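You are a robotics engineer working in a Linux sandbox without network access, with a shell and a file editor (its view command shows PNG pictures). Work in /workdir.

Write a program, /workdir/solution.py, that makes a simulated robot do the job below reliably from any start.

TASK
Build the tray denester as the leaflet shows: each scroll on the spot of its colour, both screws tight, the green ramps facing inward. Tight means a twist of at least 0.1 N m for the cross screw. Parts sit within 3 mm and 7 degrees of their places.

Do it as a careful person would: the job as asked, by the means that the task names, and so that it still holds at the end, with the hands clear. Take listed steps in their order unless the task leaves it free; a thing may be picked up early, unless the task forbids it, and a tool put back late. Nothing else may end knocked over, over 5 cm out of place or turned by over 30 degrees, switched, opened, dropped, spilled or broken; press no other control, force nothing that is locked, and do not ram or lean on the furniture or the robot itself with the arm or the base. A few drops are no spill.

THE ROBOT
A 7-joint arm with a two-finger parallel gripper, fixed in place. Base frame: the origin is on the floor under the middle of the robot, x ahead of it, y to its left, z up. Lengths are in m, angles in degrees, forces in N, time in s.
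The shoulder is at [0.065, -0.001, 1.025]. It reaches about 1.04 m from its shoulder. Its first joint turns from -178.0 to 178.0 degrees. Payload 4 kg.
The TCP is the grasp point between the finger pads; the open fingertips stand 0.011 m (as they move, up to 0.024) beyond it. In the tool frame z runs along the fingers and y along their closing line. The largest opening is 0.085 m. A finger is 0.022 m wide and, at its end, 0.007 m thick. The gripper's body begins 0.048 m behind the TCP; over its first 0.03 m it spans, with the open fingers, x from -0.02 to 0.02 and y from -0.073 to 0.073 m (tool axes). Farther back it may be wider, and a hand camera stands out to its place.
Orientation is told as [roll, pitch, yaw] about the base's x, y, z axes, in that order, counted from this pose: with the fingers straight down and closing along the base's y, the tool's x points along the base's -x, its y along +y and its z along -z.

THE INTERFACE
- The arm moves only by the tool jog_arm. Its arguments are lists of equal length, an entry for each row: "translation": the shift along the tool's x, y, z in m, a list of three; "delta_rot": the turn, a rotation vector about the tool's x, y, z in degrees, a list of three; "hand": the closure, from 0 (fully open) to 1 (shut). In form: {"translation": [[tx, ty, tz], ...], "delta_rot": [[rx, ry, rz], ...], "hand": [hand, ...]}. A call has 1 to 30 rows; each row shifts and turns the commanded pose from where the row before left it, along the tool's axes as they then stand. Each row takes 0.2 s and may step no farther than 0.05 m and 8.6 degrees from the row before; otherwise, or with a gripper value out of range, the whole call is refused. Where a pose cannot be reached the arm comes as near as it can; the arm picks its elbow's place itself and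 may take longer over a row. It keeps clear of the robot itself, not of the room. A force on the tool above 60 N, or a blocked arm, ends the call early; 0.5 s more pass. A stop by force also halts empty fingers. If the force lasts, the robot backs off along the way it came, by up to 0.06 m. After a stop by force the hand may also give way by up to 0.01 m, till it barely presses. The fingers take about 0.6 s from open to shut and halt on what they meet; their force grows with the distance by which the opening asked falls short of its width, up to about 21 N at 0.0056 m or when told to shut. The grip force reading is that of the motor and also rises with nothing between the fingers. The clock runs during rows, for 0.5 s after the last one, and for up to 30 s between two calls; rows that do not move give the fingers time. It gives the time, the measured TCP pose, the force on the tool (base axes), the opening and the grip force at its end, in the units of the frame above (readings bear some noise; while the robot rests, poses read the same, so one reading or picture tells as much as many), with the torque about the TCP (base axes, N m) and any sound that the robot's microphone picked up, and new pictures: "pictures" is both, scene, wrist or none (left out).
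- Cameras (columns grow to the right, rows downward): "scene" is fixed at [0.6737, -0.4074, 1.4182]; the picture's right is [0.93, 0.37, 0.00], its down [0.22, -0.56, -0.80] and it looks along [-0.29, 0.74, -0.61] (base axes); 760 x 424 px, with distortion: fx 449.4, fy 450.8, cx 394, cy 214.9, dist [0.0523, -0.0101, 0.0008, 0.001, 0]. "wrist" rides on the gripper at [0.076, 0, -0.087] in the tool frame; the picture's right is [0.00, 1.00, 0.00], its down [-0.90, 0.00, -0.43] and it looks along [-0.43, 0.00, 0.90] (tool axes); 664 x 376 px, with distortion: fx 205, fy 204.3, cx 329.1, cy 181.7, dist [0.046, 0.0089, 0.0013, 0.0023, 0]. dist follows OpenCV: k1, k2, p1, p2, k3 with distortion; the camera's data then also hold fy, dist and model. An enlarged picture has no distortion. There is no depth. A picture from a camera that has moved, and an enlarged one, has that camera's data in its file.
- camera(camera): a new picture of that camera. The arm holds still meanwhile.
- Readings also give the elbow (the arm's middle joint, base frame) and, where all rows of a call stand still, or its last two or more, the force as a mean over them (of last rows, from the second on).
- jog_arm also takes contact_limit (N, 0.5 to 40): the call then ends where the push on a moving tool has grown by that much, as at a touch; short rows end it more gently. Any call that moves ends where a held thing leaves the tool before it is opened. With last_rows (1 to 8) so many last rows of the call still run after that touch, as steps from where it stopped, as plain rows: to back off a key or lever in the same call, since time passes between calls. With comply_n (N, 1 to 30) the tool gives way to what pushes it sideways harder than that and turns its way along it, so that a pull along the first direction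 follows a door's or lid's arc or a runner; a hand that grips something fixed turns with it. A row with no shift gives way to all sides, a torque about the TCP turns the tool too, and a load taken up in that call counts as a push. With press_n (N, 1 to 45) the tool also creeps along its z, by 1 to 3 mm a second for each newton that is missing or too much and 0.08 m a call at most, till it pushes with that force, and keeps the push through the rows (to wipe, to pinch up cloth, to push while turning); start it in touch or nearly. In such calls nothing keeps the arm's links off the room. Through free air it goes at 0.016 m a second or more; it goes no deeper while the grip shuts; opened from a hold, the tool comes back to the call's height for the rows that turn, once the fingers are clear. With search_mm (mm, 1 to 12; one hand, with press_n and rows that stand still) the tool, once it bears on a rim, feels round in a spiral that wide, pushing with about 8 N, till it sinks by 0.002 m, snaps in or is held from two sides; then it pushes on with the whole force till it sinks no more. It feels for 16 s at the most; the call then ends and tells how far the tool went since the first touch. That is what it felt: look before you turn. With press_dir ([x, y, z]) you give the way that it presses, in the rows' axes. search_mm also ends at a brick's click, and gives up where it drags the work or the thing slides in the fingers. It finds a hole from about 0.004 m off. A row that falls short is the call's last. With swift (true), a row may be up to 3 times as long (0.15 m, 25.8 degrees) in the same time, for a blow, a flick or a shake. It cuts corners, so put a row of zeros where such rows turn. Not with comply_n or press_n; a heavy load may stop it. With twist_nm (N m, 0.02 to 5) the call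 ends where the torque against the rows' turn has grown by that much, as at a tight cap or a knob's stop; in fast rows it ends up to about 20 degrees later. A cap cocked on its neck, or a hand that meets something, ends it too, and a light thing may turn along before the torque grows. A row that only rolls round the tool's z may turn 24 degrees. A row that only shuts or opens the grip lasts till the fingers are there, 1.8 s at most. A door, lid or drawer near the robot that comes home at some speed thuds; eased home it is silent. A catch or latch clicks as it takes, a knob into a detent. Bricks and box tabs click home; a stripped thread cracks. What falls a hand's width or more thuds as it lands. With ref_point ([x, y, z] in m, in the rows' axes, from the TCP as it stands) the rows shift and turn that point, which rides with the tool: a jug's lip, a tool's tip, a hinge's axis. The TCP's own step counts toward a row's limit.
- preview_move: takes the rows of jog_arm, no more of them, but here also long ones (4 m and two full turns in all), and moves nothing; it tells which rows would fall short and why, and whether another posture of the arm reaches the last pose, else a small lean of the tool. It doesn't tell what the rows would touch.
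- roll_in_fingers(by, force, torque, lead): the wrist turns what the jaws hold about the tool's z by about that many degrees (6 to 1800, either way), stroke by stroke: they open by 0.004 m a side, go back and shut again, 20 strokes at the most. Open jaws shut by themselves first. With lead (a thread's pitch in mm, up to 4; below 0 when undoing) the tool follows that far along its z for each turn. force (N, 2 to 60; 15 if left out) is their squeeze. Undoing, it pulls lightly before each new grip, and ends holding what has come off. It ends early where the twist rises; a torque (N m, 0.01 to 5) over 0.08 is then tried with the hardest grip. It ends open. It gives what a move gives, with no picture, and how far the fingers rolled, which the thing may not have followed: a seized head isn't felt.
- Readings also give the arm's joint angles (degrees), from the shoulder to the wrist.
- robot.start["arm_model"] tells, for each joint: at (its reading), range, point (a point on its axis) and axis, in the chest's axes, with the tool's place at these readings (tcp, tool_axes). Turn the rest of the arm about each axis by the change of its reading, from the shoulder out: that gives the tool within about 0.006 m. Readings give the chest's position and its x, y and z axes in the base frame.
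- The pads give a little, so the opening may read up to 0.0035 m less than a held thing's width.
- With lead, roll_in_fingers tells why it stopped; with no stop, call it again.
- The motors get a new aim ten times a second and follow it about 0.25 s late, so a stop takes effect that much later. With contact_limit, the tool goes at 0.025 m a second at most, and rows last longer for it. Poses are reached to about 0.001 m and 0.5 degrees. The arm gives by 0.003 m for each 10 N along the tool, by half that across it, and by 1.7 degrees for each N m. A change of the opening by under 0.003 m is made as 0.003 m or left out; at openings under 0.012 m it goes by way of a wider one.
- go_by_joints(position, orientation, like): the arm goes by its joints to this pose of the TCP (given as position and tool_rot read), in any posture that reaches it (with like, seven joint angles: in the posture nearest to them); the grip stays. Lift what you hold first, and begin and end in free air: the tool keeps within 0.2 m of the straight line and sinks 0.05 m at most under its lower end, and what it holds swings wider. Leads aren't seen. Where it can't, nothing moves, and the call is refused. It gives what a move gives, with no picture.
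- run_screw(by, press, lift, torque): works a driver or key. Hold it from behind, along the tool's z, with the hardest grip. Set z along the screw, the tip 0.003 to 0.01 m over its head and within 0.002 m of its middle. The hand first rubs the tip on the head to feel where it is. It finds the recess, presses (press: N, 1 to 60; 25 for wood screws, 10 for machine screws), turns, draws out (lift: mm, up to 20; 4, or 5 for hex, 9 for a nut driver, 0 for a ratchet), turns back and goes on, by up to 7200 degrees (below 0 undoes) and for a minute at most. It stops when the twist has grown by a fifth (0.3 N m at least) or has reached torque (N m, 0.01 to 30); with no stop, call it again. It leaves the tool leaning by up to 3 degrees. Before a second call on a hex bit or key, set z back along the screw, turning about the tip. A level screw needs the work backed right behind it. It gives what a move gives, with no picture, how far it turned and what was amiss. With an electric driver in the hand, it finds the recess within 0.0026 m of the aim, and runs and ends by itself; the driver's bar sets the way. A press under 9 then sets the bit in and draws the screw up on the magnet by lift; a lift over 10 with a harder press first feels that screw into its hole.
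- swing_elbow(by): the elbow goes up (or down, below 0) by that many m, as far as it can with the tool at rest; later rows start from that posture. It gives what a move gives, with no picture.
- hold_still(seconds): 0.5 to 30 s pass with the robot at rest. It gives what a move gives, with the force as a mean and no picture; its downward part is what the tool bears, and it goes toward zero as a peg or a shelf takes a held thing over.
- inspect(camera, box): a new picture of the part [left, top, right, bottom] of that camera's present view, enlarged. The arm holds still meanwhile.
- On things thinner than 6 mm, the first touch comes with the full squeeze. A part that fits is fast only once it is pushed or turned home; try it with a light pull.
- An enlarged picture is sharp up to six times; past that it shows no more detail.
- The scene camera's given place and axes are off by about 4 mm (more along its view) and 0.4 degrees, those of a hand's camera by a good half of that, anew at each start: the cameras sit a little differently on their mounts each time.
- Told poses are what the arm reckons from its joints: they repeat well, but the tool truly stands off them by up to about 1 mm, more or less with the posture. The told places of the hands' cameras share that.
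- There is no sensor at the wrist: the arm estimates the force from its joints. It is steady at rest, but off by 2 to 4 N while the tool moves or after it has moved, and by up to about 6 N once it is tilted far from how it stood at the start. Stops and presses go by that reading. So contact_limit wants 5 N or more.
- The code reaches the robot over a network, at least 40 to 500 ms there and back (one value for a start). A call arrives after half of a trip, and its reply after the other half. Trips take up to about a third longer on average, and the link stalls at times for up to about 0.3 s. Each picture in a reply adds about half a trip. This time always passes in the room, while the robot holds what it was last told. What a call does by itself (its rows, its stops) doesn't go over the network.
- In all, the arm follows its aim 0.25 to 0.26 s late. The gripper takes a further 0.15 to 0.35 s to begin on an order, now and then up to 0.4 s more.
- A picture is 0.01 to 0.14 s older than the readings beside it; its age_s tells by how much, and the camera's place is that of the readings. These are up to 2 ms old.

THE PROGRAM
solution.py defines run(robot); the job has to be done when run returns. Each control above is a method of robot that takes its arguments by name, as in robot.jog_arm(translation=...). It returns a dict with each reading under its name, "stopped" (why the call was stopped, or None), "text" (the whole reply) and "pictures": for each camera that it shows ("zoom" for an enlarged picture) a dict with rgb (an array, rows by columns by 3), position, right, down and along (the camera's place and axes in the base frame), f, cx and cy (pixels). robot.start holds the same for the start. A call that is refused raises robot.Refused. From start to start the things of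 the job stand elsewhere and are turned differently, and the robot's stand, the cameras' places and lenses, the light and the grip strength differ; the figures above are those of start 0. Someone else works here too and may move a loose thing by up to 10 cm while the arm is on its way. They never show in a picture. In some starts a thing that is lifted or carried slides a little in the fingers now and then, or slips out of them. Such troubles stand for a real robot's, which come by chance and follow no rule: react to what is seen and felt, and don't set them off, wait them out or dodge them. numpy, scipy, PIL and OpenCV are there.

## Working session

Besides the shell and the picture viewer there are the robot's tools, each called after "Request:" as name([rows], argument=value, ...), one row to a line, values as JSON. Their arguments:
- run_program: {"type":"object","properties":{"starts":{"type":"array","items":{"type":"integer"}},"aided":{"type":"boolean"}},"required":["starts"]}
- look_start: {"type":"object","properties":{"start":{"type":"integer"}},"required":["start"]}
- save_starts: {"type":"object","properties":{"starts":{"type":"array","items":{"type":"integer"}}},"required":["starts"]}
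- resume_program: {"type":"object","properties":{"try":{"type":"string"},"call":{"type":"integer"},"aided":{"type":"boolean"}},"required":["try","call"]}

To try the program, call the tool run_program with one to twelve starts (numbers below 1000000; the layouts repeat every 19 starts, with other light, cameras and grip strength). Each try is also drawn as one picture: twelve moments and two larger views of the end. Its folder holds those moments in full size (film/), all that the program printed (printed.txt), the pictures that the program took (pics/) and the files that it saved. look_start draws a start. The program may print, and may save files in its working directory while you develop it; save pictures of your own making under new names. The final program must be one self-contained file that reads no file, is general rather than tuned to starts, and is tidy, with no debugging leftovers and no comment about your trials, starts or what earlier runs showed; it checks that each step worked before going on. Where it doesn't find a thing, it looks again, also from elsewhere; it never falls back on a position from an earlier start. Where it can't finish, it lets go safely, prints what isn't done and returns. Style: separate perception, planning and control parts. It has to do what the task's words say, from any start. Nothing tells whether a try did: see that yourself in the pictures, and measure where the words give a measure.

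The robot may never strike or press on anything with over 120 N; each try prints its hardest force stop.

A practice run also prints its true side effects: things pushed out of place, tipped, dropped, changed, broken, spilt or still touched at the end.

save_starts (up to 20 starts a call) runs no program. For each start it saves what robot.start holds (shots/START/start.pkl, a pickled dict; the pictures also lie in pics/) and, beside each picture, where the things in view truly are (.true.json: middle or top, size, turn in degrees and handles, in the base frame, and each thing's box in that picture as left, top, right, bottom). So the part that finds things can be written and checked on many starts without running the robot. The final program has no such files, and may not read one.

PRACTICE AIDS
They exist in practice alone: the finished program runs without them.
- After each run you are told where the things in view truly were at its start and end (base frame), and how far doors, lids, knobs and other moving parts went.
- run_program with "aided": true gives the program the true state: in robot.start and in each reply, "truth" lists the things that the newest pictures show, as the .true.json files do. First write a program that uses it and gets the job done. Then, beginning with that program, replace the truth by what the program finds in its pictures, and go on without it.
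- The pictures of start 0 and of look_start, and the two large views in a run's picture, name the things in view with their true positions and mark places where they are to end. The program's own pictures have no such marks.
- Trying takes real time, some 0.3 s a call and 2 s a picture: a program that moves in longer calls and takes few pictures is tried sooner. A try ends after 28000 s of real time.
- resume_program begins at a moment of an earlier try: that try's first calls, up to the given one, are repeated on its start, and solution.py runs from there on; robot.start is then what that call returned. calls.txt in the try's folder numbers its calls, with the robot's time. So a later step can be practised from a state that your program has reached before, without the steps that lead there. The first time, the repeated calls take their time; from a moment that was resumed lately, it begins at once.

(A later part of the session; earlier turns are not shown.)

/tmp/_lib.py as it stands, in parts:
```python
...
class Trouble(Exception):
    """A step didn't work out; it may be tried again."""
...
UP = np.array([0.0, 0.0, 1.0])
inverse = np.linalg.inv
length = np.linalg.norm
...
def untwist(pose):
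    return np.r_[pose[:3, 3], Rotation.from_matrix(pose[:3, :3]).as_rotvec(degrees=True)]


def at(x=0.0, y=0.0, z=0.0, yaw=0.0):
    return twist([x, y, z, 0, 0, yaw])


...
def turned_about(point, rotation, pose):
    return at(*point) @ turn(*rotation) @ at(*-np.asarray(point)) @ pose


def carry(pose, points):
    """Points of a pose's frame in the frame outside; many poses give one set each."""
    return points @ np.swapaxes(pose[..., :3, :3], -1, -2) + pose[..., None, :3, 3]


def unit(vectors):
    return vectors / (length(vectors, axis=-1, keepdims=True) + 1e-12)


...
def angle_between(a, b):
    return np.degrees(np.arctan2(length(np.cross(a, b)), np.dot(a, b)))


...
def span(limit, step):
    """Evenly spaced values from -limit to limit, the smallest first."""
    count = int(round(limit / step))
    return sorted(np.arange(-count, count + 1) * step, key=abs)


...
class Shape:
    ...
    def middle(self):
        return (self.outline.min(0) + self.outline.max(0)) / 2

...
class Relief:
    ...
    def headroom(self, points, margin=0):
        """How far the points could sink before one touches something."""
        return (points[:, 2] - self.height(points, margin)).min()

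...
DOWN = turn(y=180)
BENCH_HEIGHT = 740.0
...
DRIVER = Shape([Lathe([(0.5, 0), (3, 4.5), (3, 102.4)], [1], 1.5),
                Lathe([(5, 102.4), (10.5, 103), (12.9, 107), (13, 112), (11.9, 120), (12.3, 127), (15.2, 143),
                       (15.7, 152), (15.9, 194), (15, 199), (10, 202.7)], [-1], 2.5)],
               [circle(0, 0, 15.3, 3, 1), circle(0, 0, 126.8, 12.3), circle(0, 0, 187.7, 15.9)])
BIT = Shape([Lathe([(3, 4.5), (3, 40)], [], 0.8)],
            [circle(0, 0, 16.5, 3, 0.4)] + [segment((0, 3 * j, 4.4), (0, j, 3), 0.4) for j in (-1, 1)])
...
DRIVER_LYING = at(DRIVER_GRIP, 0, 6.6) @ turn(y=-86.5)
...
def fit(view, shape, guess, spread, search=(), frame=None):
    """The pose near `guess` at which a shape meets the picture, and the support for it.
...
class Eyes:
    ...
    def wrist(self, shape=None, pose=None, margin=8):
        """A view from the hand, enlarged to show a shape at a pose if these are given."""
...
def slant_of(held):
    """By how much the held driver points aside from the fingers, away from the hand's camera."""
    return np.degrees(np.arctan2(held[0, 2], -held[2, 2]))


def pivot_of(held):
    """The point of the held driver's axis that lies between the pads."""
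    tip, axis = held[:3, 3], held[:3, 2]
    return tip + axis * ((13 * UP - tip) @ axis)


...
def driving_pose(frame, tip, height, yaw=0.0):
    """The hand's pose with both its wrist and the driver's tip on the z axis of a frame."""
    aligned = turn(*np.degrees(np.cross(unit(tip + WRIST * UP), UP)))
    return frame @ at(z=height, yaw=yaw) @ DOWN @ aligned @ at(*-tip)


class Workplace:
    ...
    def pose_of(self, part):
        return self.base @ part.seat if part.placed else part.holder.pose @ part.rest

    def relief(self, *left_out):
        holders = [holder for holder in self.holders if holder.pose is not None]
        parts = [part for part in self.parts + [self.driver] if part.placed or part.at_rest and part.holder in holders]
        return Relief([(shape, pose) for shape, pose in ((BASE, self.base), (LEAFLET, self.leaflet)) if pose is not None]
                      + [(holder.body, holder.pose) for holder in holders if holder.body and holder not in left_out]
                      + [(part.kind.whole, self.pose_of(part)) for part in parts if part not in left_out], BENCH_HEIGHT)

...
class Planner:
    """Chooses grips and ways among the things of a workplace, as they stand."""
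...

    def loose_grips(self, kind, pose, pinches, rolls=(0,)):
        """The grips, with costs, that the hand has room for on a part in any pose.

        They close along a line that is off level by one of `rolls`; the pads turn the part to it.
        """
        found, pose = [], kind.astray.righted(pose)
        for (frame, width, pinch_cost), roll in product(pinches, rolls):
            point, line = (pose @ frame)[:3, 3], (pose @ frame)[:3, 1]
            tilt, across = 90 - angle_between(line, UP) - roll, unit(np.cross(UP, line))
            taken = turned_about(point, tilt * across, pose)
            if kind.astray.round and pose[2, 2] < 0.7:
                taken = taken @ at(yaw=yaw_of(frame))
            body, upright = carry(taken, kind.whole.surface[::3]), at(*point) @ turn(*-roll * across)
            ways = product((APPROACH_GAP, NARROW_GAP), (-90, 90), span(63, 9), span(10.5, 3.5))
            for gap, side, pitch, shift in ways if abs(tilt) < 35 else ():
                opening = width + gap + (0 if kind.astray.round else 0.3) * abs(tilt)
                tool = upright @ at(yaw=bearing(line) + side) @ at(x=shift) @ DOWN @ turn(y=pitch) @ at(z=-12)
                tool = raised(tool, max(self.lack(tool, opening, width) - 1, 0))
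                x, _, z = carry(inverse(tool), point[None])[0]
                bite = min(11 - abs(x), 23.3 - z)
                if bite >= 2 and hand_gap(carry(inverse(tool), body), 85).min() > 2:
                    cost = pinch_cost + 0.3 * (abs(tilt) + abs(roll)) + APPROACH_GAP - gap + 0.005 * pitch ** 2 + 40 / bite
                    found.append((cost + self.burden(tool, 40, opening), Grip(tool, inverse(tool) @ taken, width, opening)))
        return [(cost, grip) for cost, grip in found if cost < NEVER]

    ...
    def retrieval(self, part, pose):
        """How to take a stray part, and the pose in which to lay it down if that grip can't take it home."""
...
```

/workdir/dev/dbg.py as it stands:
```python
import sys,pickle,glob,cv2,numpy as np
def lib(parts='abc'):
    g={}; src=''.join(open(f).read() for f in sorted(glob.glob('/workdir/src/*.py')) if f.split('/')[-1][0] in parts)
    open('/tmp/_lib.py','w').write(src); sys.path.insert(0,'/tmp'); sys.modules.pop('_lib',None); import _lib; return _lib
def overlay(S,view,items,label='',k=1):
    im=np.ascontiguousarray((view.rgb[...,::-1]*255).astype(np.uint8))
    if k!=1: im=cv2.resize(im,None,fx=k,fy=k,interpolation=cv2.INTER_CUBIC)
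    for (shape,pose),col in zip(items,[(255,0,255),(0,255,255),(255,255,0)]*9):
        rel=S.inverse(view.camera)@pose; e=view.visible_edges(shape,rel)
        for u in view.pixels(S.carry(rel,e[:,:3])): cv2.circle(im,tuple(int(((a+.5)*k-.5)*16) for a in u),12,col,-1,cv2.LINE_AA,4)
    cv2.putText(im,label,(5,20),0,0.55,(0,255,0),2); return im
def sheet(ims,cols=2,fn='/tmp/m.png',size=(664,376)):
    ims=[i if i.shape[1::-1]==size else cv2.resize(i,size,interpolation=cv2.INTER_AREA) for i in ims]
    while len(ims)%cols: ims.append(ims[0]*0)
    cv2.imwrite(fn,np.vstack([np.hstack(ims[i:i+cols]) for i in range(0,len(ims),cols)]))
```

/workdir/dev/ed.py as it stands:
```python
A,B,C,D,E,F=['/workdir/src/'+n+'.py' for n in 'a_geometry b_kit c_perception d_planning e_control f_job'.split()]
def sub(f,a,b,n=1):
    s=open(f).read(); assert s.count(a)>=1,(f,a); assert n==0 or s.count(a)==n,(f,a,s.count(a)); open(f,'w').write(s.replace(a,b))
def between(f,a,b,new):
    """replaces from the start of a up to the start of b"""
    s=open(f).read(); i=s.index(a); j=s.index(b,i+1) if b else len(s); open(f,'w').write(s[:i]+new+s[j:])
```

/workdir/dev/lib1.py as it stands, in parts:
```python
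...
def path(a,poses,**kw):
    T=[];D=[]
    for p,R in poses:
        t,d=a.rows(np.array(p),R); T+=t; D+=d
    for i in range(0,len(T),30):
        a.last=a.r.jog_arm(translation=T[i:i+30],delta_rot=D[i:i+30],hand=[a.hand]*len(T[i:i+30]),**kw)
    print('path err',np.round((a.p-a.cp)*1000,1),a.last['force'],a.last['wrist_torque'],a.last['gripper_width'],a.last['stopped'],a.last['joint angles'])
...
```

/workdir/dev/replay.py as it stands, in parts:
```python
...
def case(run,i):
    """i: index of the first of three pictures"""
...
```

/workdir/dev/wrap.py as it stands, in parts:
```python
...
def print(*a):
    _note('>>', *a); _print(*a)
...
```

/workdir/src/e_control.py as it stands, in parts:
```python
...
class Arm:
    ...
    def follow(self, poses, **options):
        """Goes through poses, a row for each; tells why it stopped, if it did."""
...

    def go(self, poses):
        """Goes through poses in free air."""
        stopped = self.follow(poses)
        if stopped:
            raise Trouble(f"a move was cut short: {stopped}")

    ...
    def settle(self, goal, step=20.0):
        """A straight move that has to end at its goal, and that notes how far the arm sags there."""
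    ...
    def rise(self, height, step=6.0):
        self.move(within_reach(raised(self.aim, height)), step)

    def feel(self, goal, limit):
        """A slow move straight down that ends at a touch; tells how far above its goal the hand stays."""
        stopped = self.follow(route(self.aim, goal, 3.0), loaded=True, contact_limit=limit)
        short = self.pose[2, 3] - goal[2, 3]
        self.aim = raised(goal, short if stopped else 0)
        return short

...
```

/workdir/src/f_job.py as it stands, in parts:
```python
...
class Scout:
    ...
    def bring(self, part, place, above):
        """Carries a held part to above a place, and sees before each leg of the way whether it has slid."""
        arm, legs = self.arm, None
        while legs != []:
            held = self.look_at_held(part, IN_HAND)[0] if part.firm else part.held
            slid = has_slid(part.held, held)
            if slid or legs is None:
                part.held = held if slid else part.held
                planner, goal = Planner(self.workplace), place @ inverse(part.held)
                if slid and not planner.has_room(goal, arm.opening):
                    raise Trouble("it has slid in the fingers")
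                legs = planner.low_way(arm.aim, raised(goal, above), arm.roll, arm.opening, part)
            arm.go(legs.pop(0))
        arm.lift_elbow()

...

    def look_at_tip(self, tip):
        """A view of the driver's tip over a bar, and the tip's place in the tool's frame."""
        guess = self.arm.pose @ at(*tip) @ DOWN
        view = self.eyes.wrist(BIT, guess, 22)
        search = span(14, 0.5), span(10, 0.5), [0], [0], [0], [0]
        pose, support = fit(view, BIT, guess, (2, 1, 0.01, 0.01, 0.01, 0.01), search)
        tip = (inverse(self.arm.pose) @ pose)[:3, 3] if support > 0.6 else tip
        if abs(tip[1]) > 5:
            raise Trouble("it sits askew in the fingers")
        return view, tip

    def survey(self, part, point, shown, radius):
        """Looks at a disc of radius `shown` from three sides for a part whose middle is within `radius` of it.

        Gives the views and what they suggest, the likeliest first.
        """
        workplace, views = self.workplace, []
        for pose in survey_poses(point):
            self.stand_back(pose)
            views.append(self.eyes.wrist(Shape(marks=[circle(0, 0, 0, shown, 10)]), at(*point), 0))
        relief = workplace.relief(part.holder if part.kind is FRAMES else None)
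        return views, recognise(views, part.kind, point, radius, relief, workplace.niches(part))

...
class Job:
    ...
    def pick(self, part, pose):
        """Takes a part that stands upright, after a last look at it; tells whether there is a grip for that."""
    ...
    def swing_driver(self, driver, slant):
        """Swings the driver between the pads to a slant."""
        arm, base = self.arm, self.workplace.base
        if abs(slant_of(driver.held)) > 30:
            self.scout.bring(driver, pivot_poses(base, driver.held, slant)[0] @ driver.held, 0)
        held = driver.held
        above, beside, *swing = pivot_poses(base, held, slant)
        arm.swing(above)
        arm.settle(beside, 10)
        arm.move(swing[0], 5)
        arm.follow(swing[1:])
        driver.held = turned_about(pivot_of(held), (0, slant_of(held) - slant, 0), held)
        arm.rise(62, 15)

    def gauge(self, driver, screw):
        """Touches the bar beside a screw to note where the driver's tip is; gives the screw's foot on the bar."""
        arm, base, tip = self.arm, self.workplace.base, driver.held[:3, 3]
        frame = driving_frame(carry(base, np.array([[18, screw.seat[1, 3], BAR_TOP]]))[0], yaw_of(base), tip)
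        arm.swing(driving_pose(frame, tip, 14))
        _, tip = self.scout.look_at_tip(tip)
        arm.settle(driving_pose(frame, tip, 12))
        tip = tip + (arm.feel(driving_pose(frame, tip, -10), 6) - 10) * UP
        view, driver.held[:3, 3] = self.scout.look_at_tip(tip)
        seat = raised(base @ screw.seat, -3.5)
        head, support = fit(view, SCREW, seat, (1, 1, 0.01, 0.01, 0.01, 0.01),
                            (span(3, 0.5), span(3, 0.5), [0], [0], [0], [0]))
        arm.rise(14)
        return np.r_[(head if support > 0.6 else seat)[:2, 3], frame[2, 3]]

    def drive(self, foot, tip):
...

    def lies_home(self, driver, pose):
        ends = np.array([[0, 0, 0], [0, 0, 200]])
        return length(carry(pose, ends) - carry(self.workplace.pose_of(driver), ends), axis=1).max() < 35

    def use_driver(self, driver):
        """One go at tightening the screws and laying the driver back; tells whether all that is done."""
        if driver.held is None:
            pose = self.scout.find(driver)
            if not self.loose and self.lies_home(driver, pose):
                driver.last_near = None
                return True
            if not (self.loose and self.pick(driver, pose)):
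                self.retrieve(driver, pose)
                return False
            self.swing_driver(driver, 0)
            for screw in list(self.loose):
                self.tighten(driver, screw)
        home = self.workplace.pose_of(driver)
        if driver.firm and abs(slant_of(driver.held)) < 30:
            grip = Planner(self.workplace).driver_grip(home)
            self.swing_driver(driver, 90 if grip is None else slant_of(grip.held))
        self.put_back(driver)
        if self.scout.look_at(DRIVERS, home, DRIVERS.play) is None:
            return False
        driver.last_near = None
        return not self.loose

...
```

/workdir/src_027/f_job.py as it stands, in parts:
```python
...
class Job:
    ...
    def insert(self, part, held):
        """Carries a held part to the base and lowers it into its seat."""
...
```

```bash
cd /workdir; cat > dev/heldstat.py <<'E'
import sys,re,glob,collections,numpy as np
R=collections.defaultdict(list)
for f in sorted(sum([glob.glob(f'/workdir/runs/{r}*/log.txt') for r in sys.argv[1:]],[])):
    shown=0
    for l in open(f):
        if 'close_on' in l or 'swing_driver<use' in l: shown=0
        m=re.match(r'\s+held (\w+) (.*) pic (\d+) sup (\S+) d (\[.*?\])',l)
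        if m:
            s=float(m[4]); d=np.array(eval(m[5])); slid=(abs(d)>(2.5,2.5,2,4,4,4)).any() and s>0.4
            R[m[2].split()[-1]].append((s/shown if shown else 1,s,slid,f.split('/')[-2]+':'+m[3],m[1],d.tolist())); shown=max(shown,s)
for k,v in R.items():
    print(k,len(v),'sup pct',np.round(np.percentile([x[1] for x in v],[0,5,50,95]),2),'slid',sum(x[2] for x in v))
    for x in sorted(v)[:3]: print('    ratio %.2f sup %.2f'%x[:2],*x[2:])
    for x in [x for x in v if x[2]][:8]: print('    SLID ratio %.2f sup %.2f'%x[:2],*x[3:])
E
python dev/heldstat.py 032; awk '/== PART [12] /{f=1} /== PART 3/{f=0} f' runs/032_start62/log.txt | grep -B32 -A12 "doesn't go" | cut -c1-170 | sed -e 's/ j \[.*\]  */ /'
```

```text
scroll 219 sup pct [0.22 0.62 0.85 0.89] slid 5
    ratio 0.64 sup 0.56 False 032_start62:31 lower_into [0.2, 0.1, -0.2, -0.0, 0.0, 0.0]
    ratio 0.66 sup 0.58 False 032_start62:29 bring [0.3, 0.1, -0.3, -0.0, 0.0, 0.0]
    ratio 0.67 sup 0.59 False 032_start62:33 lower_into [0.0, 0.1, -0.1, -0.0, 0.0, 0.0]
    SLID ratio 0.97 sup 0.85 032_start58:44 lower_into [-0.3, -0.1, 6.1, -0.0, 0.5, 0.1]
    SLID ratio 1.00 sup 0.80 032_start59:41 bring [0.4, -0.2, 8.7, -0.6, -0.9, 0.1]
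    SLID ratio 0.93 sup 0.80 032_start60:28 lower_into [-0.7, 0.4, 3.7, 0.2, 0.5, -0.0]
    SLID ratio 0.94 sup 0.81 032_start62:23 lower_into [-0.0, -0.1, 3.9, 0.0, -0.2, 0.0]
    SLID ratio 0.69 sup 0.61 032_start62:28 bring [0.8, 0.4, 23.0, -0.3, -1.3, 0.0]
bar 116 sup pct [0.85 0.87 0.93 0.98] slid 2
    ratio 0.88 sup 0.87 False 032_start56:59 bring [-0.6, -0.4, 0.1, -0.0, 0.0, 0.1]
    ratio 0.89 sup 0.88 False 032_start59:73 bring [-0.6, -0.4, -0.0, -0.0, 0.0, -0.0]
    ratio 0.90 sup 0.85 False 032_start58:57 bring [-0.6, -0.0, -0.2, -0.0, -0.0, 0.1]
    SLID ratio 1.02 sup 0.97 032_start57:51 lower_into [0.0, 0.1, 2.1, 0.0, 0.0, 0.2]
    SLID ratio 0.99 sup 0.95 032_start62:83 bring [-0.9, -0.4, 0.3, -0.0, -4.2, 0.2]
screw 109 sup pct [0.77 0.82 0.88 0.91] slid 2
    ratio 0.88 sup 0.80 False 032_start62:90 bring [0.1, 0.3, -0.1, 0.0, -0.0, -0.0]
    ratio 0.92 sup 0.77 False 032_start56:66 bring [-0.8, 0.2, -0.1, -0.0, -0.0, 0.0]
    ratio 0.92 sup 0.81 False 032_start61:71 lower_into [-0.1, 0.1, 0.0, -0.0, -0.0, -0.0]
    SLID ratio 1.02 sup 0.90 032_start53:75 bring [-1.0, 0.2, -2.8, 0.1, -0.9, 0.0]
    SLID ratio 1.07 sup 0.88 032_start61:62 bring [0.8, 0.3, -3.0, 0.5, -1.8, 0.0]
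driver 196 sup pct [0.17 0.34 0.63 0.73] slid 23
    ratio 0.66 sup 0.23 False 032_start54:108 bring [-1.1, 0.6, -0.4, 0.0, 0.0, 0.5]
    ratio 0.76 sup 0.53 False 032_start56:80 bring [-0.4, -0.2, -0.2, 0.0, 0.0, 0.2]
    ratio 0.83 sup 0.30 False 032_start54:141 bring [0.4, 0.1, -0.4, 0.0, -0.0, 0.1]
    SLID ratio 1.00 sup 0.71 032_start52:105 bring [5.4, -0.5, -2.6, -0.0, -0.1, -0.2]
    SLID ratio 1.00 sup 0.50 032_start52:124 bring [-1.6, -0.1, -2.1, -0.0, 0.0, -0.3]
    SLID ratio 1.00 sup 0.62 032_start53:135 bring [1.2, 0.1, -2.5, -0.1, -0.4, -1.0]
    SLID ratio 1.00 sup 0.63 032_start53:153 bring [1.1, 0.3, -2.1, -0.0, -0.7, -0.7]
    SLID ratio 1.02 sup 0.41 032_start54:124 bring [-9.0, 0.6, 4.0, -0.0, -4.4, 0.7]
    SLID ratio 1.00 sup 0.72 032_start54:135 bring [1.2, 0.2, -2.9, 0.0, 1.0, 0.5]
    SLID ratio 1.21 sup 0.74 032_start54:153 bring [1.7, 0.3, -2.9, 0.0, 1.1, 0.5]
    SLID ratio 1.12 sup 0.45 032_start55:100 bring [3.9, -0.9, -1.4, -0.0, 2.6, -0.1]
guide 38 sup pct [0.69 0.7  0.78 0.89] slid 1
    ratio 0.80 sup 0.76 False 032_start56:147 lower_into [-0.6, -0.1, 0.6, -0.0, 0.0, 0.1]
    ratio 0.83 sup 0.79 False 032_start56:146 bring [-0.6, 0.0, 0.6, 0.0, 0.0, 0.0]
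    ratio 0.88 sup 0.71 False 032_start59:154 bring [-0.4, 0.6, 0.2, -0.0, 0.0, 0.1]
    SLID ratio 1.09 sup 0.86 032_start60:133 bring [-1.0, 0.6, 7.0, 0.2, 4.1, -0.0]
rod 73 sup pct [0.62 0.68 0.78 0.84] slid 0
    ratio 0.73 sup 0.62 False 032_start62:184 bring [0.4, 0.1, -0.1, -0.0, 0.0, 0.0]
    ratio 0.79 sup 0.67 False 032_start62:185 bring [0.5, 0.1, -0.2, -0.0, 0.0, 0.0]
    ratio 0.82 sup 0.70 False 032_start62:186 lower_into [0.4, -0.0, -0.1, -0.0, 0.0, -0.0]
frame 22 sup pct [0.49 0.55 0.6  0.68] slid 1
    ratio 0.70 sup 0.49 False 032_start62:191 bring [-0.3, -0.1, 0.1, 0.0, 0.0, -0.1]
    ratio 0.80 sup 0.56 False 032_start62:193 lower_into [-0.0, -0.1, 0.1, 0.0, 0.0, 0.0]
    ratio 0.83 sup 0.58 True 032_start62:192 bring [-0.4, 0.0, 0.1, 0.3, -4.6, -0.4]
    SLID ratio 0.83 sup 0.58 032_start62:192 bring [-0.4, 0.0, 0.1, 0.3, -4.6, -0.4]
86 t192  feel<lower_into [511.5, 367.4, 823.8] [-0.1, 1.1, -10.2] w35.1 F [-2.0, 0.2, 0.9] STOP stopped in row 7: the force on the tool changed by
87 t194  go<move [510.9, 367.3, 839.5] [-0.1, 1.1, -10.2] w35.1 F [-1.5, 1.3, 0.2] 
   held lower_into yellow scroll pic 33 sup 0.59 d [0.0, 0.1, -0.1, -0.0, 0.0, 0.0] at [508.8, 367.8, 789.0]
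   fit seat_offset BASE pic 33 sup 0.74 d [-0.2, 0.6, 0.0, -0.0, 0.0, 0.0] at [491.8, 293.6, 769.9]
89 t196  go<move [511.1, 367.0, 836.5] [-0.1, 1.0, -3.1] w35.1 F [-1.1, 0.1, -0.4] 
90 t199  feel<lower_into [511.6, 367.3, 823.9] [-0.1, 1.0, -3.1] w35.1 F [-1.2, -0.8, 1.0] STOP stopped in row 7: the force on the tool changed b
91 t201  go<move [510.9, 367.3, 839.4] [-0.1, 1.0, -3.1] w35.1 F [-1.9, 0.7, -0.2] 
   held lower_into yellow scroll pic 34 sup 0.61 d [-0.0, -0.2, 0.0, -0.0, -0.0, -0.0] at [508.8, 367.3, 788.9]
   fit seat_offset BASE pic 34 sup 0.81 d [0.1, 0.5, 0.0, -0.0, 0.0, -0.0] at [491.9, 293.3, 769.9]
93 t204  go<move [511.5, 366.9, 836.4] [-0.1, 1.0, -17.1] w35.1 F [-1.1, 0.2, 0.2] 
94 t206  feel<lower_into [511.2, 366.7, 824.0] [-0.1, 1.1, -17.0] w35.1 F [-1.7, 0.1, 1.4] STOP stopped in row 7: the force on the tool changed by
95 t208  go<move [510.8, 366.6, 839.0] [-0.1, 1.1, -17.0] w35.1 F [-1.2, 0.7, -0.1] 
   held lower_into yellow scroll pic 35 sup 0.62 d [0.1, 0.0, -0.1, -0.0, -0.0, 0.0] at [508.6, 367.2, 788.6]
   fit seat_offset BASE pic 35 sup 0.72 d [-0.1, 0.4, 0.0, -0.0, 0.0, 0.0] at [491.8, 293.4, 769.9]
97 t211  go<move [511.7, 365.8, 835.9] [0.0, 1.0, -10.2] w35.1 F [-0.4, 0.5, 0.6] 
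98 t213  feel<lower_into [512.0, 366.2, 823.7] [-0.1, 1.0, -10.2] w35.1 F [-1.8, -0.9, 0.0] STOP stopped in row 7: the force on the tool changed 
99 t215  go<move [511.7, 365.9, 839.8] [0.0, 1.0, -10.2] w35.1 F [-1.0, 0.9, -0.1] 
   held lower_into yellow scroll pic 36 sup 0.62 d [-0.1, -0.0, 0.0, -0.0, -0.0, 0.0] at [509.6, 366.3, 789.3]
   fit seat_offset BASE pic 36 sup 0.79 d [-0.1, 0.5, 0.0, -0.0, 0.0, 0.0] at [491.8, 293.4, 769.9]
101 t218  go<move [510.3, 367.8, 836.0] [-0.1, 1.0, -10.2] w35.1 F [-1.4, 0.1, 1.5] 
102 t220  feel<lower_into [510.3, 367.8, 823.6] [0.1, 0.8, -10.2] w35.1 F [-0.4, 0.9, 1.6] STOP stopped in row 7: the force on the tool changed b
103 t222  go<move [509.9, 367.7, 839.9] [-0.2, 1.2, -10.3] w35.1 F [-2.1, 0.0, -1.1] 
   held lower_into yellow scroll pic 37 sup 0.61 d [0.0, 0.0, -0.1, -0.0, -0.0, 0.0] at [507.6, 368.0, 789.5]
   fit seat_offset BASE pic 37 sup 0.81 d [-0.2, 0.5, -0.0, -0.0, 0.0, 0.0] at [491.7, 293.5, 769.9]
105 t225  go<move [512.2, 367.5, 835.8] [-0.2, 1.1, -9.7] w35.1 F [-1.4, 0.7, -0.5] 
106 t227  feel<lower_into [512.3, 367.6, 823.6] [-0.2, 1.2, -9.8] w35.1 F [-2.2, 0.3, 1.2] STOP stopped in row 7: the force on the tool changed b
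107 t229  go<move [512.1, 367.7, 839.8] [-0.2, 1.1, -9.8] w35.1 F [-1.0, -0.4, -0.3] 
   held lower_into yellow scroll pic 38 sup 0.63 d [0.0, 0.0, -0.1, -0.0, -0.0, 0.0] at [509.8, 368.0, 789.5]
   fit seat_offset BASE pic 38 sup 0.77 d [0.0, 0.7, 0.0, -0.0, 0.0, 0.0] at [492.0, 293.5, 769.9]
109 t232  go<move [510.9, 365.8, 836.0] [-0.2, 1.1, -9.8] w35.1 F [-0.6, 0.1, 1.0] 
110 t234  feel<lower_into [510.6, 365.9, 823.7] [-0.2, 1.2, -10.3] w35.1 F [-1.6, 0.0, 0.7] STOP stopped in row 7: the force on the tool changed 
111 t236  go<move [509.8, 365.4, 839.1] [-0.2, 1.2, -10.3] w35.1 F [-1.8, -0.1, -1.1] 
>> The yellow scroll: it doesn't go in.
   Tz -0.08
113 t239  go<move [509.5, 365.7, 845.9] [-0.2, 1.1, -10.2] w35.1 F [-1.5, 0.8, 0.5] 
   held bring yellow scroll pic 39 sup 0.62 d [0.0, -0.0, 0.0, -0.0, -0.0, 0.0] at [507.2, 366.0, 795.6]
115 t248  go<bring [243.7, 312.6, 817.6] [-0.2, 1.0, -11.2] w35.1 F [-1.2, 0.4, -0.6] 
   held bring yellow scroll pic 40 sup 0.60 d [0.0, -0.0, -0.0, -0.0, 0.0, 0.0] at [241.5, 312.9, 767.3]
117 t252  go<bring [163.9, 398.4, 820.5] [-0.2, 0.9, -11.7] w35.1 F [-1.1, 1.3, 0.7] 
118 t254  feel<set_down [164.0, 397.8, 804.2] [-0.2, 0.9, -11.7] w35.1 F [0.2, 0.4, 0.4] 
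119 t256  open_to<release [163.9, 397.8, 804.2] [-0.2, 0.9, -11.7] w44.1 F [0.3, 0.4, 0.9] 
120 t258  go<move [164.2, 398.2, 859.2] [-0.1, 0.9, -11.7] w44.1 F [0.0, 0.3, -0.4] 
121 t260  open_to<search [164.3, 398.3, 859.3] [-0.2, 0.9, -11.7] w85.2 F [0.0, 0.2, -0.4] 
122 t265  go<travel [158.3, 423.2, 982.7] [-0.3, -0.2, -102.8] w85.2 F [0.8, 0.1, -1.0] 
   fit sight BOARD pic 41 sup 0.90 d [-1.3, -6.4, -0.0, 0.0, 0.0, -0.1] at [164.2, 447.1, 739.9]
```

```bash
cd /workdir; python - <<'E'
import sys; sys.path.insert(0,'dev')
from ed import *
between(F,'    def look_at_tip','    def survey(','''    def look_at_tip(self, tip):
        """A view of the driver's tip over a bar, and the tip's place in the tool's frame, or None if it isn't near `tip`."""
        guess = self.arm.pose @ at(*tip) @ DOWN
        view = self.eyes.wrist(BIT, guess, 22)
        search = span(14, 0.5), span(2, 0.5), [0], [0], [0], [0]
        pose, support = fit(view, BIT, guess, (2, 1, 0.01, 0.01, 0.01, 0.01), search)
        return view, (inverse(self.arm.pose) @ pose)[:3, 3] if support > 0.6 else None

''')
sub(F,'''        _, tip = self.scout.look_at_tip(tip)
        arm.settle(driving_pose(frame, tip, 12))
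        tip = tip + (arm.feel(driving_pose(frame, tip, -10), 6) - 10) * UP
        view, driver.held[:3, 3] = self.scout.look_at_tip(tip)
''','''        _, seen = self.scout.look_at_tip(tip)
        tip = tip if seen is None else seen
        arm.settle(driving_pose(frame, tip, 12))
        view, tip = self.scout.look_at_tip(tip + (arm.feel(driving_pose(frame, tip, -10), 6) - 10) * UP)
        if tip is None:
            raise Trouble("its tip doesn't show where it should")
        driver.held[:3, 3] = tip
''')
sub(F,"            arm.go(legs.pop(0))\n","            arm.go(legs.pop(0), contact_limit=20)\n")
sub(E,'''    def go(self, poses):
        """Goes through poses in free air."""
        stopped = self.follow(poses)''','''    def go(self, poses, **options):
        """Goes through poses in free air."""
        stopped = self.follow(poses, **options)''')
sub(F,"        driver.held = turned_about(pivot_of(held), (0, slant_of(held) - slant, 0), held)\n","        driver.held, driver.shown = turned_about(pivot_of(held), (0, slant_of(held) - slant, 0), held), 0.0\n")
between(F,'    def lies_home','    def use_driver','''    def lies_home(self, driver, pose):
        home = driver.holder.pose @ DRIVER_LYING
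        off = np.diff(carry(np.array([home, pose]), DRIVER.middle[None]), axis=0)
        return length(off) < 40 and angle_between(home[:3, 2], pose[:3, 2]) < 15 and pose[2, 3] < BENCH_HEIGHT + 15

''')
sub(F,'''            if not (self.loose and self.pick(driver, pose)):
                self.retrieve''','''            if not (self.loose and self.pick(driver, pose)):
                driver.rest = Planner(self.workplace, driver).roomy_rest(driver)
                self.retrieve''')
sub(D,'    def loose_grips(','''    def roomy_rest(self, driver):
        """The driver's pose on its spot, shifted a little if the hand has no room to grip it there."""
        for shift in sorted((np.array(shift) for shift in product(span(20, 5), repeat=2) if length(shift) < 23), key=length):
            rests = [at(*shift + spare * unit(shift)) @ DRIVER_LYING for spare in (0, 8)]
            poses = [driver.holder.pose @ rest for rest in rests]
            if self.relief.headroom(carry(poses[1], DRIVER.surface), 5) > -2 and all(map(self.driver_grip, poses)):
                return rests[1]
        return DRIVER_LYING

    def loose_grips(''')
E
cat > /tmp/t6.py <<'E'
import sys; sys.path.insert(0,'/workdir/dev')
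from replay import *
views,w,part,r,T=case('032_start53',87)
pl=Planner(w,part); t=time.time(); rest=pl.roomy_rest(part); print(np.round(untwist(rest@inverse(DRIVER_LYING))),time.time()-t)
pose=w.pose_of(part); part.rest=rest; g,laid=pl.retrieval(part,pose); print(g.opening,laid,np.round(untwist(g.held)))
views,w,part,r,T=case('032_start58',87)
pl=Planner(w,part); t=time.time(); rest=pl.roomy_rest(part); print(np.round(untwist(rest@inverse(DRIVER_LYING))),time.time()-t)
E
python /tmp/t6.py
```

```text
[ 0. 13.  0.  0.  0.  0.] 0.1189122200012207
44.7 None [-184.   -0.   23.   -0.   94.    0.]
[0. 0. 0. 0. 0. 0.] 0.07871055603027344
```

```bash
cd /workdir; python - <<'E'
import sys; sys.path.insert(0,'dev')
from ed import *
sub(F,'''        if tip is None:
            raise Trouble("its tip''','''        arm.rise(14)
        if tip is None:
            raise Trouble("its tip''')
sub(F,'''[0], [0], [0], [0]))
        arm.rise(14)
''','''[0], [0], [0], [0]))
''')
E
sed -n '/def gauge/,/def drive/p' src/f_job.py; dev/build.sh dev/x_trace.py; cp -r src src_034
```

```text
    def gauge(self, driver, screw):
        """Touches the bar beside a screw to note where the driver's tip is; gives the screw's foot on the bar."""
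        arm, base, tip = self.arm, self.workplace.base, driver.held[:3, 3]
        frame = driving_frame(carry(base, np.array([[18, screw.seat[1, 3], BAR_TOP]]))[0], yaw_of(base), tip)
        arm.swing(driving_pose(frame, tip, 14))
        _, seen = self.scout.look_at_tip(tip)
        tip = tip if seen is None else seen
        arm.settle(driving_pose(frame, tip, 12))
        view, tip = self.scout.look_at_tip(tip + (arm.feel(driving_pose(frame, tip, -10), 6) - 10) * UP)
        arm.rise(14)
        if tip is None:
            raise Trouble("its tip doesn't show where it should")
        driver.held[:3, 3] = tip
        seat = raised(base @ screw.seat, -3.5)
        head, support = fit(view, SCREW, seat, (1, 1, 0.01, 0.01, 0.01, 0.01),
                            (span(3, 0.5), span(3, 0.5), [0], [0], [0], [0]))
        return np.r_[(head if support > 0.6 else seat)[:2, 3], frame[2, 3]]

    def drive(self, foot, tip):
2391 solution.py
```

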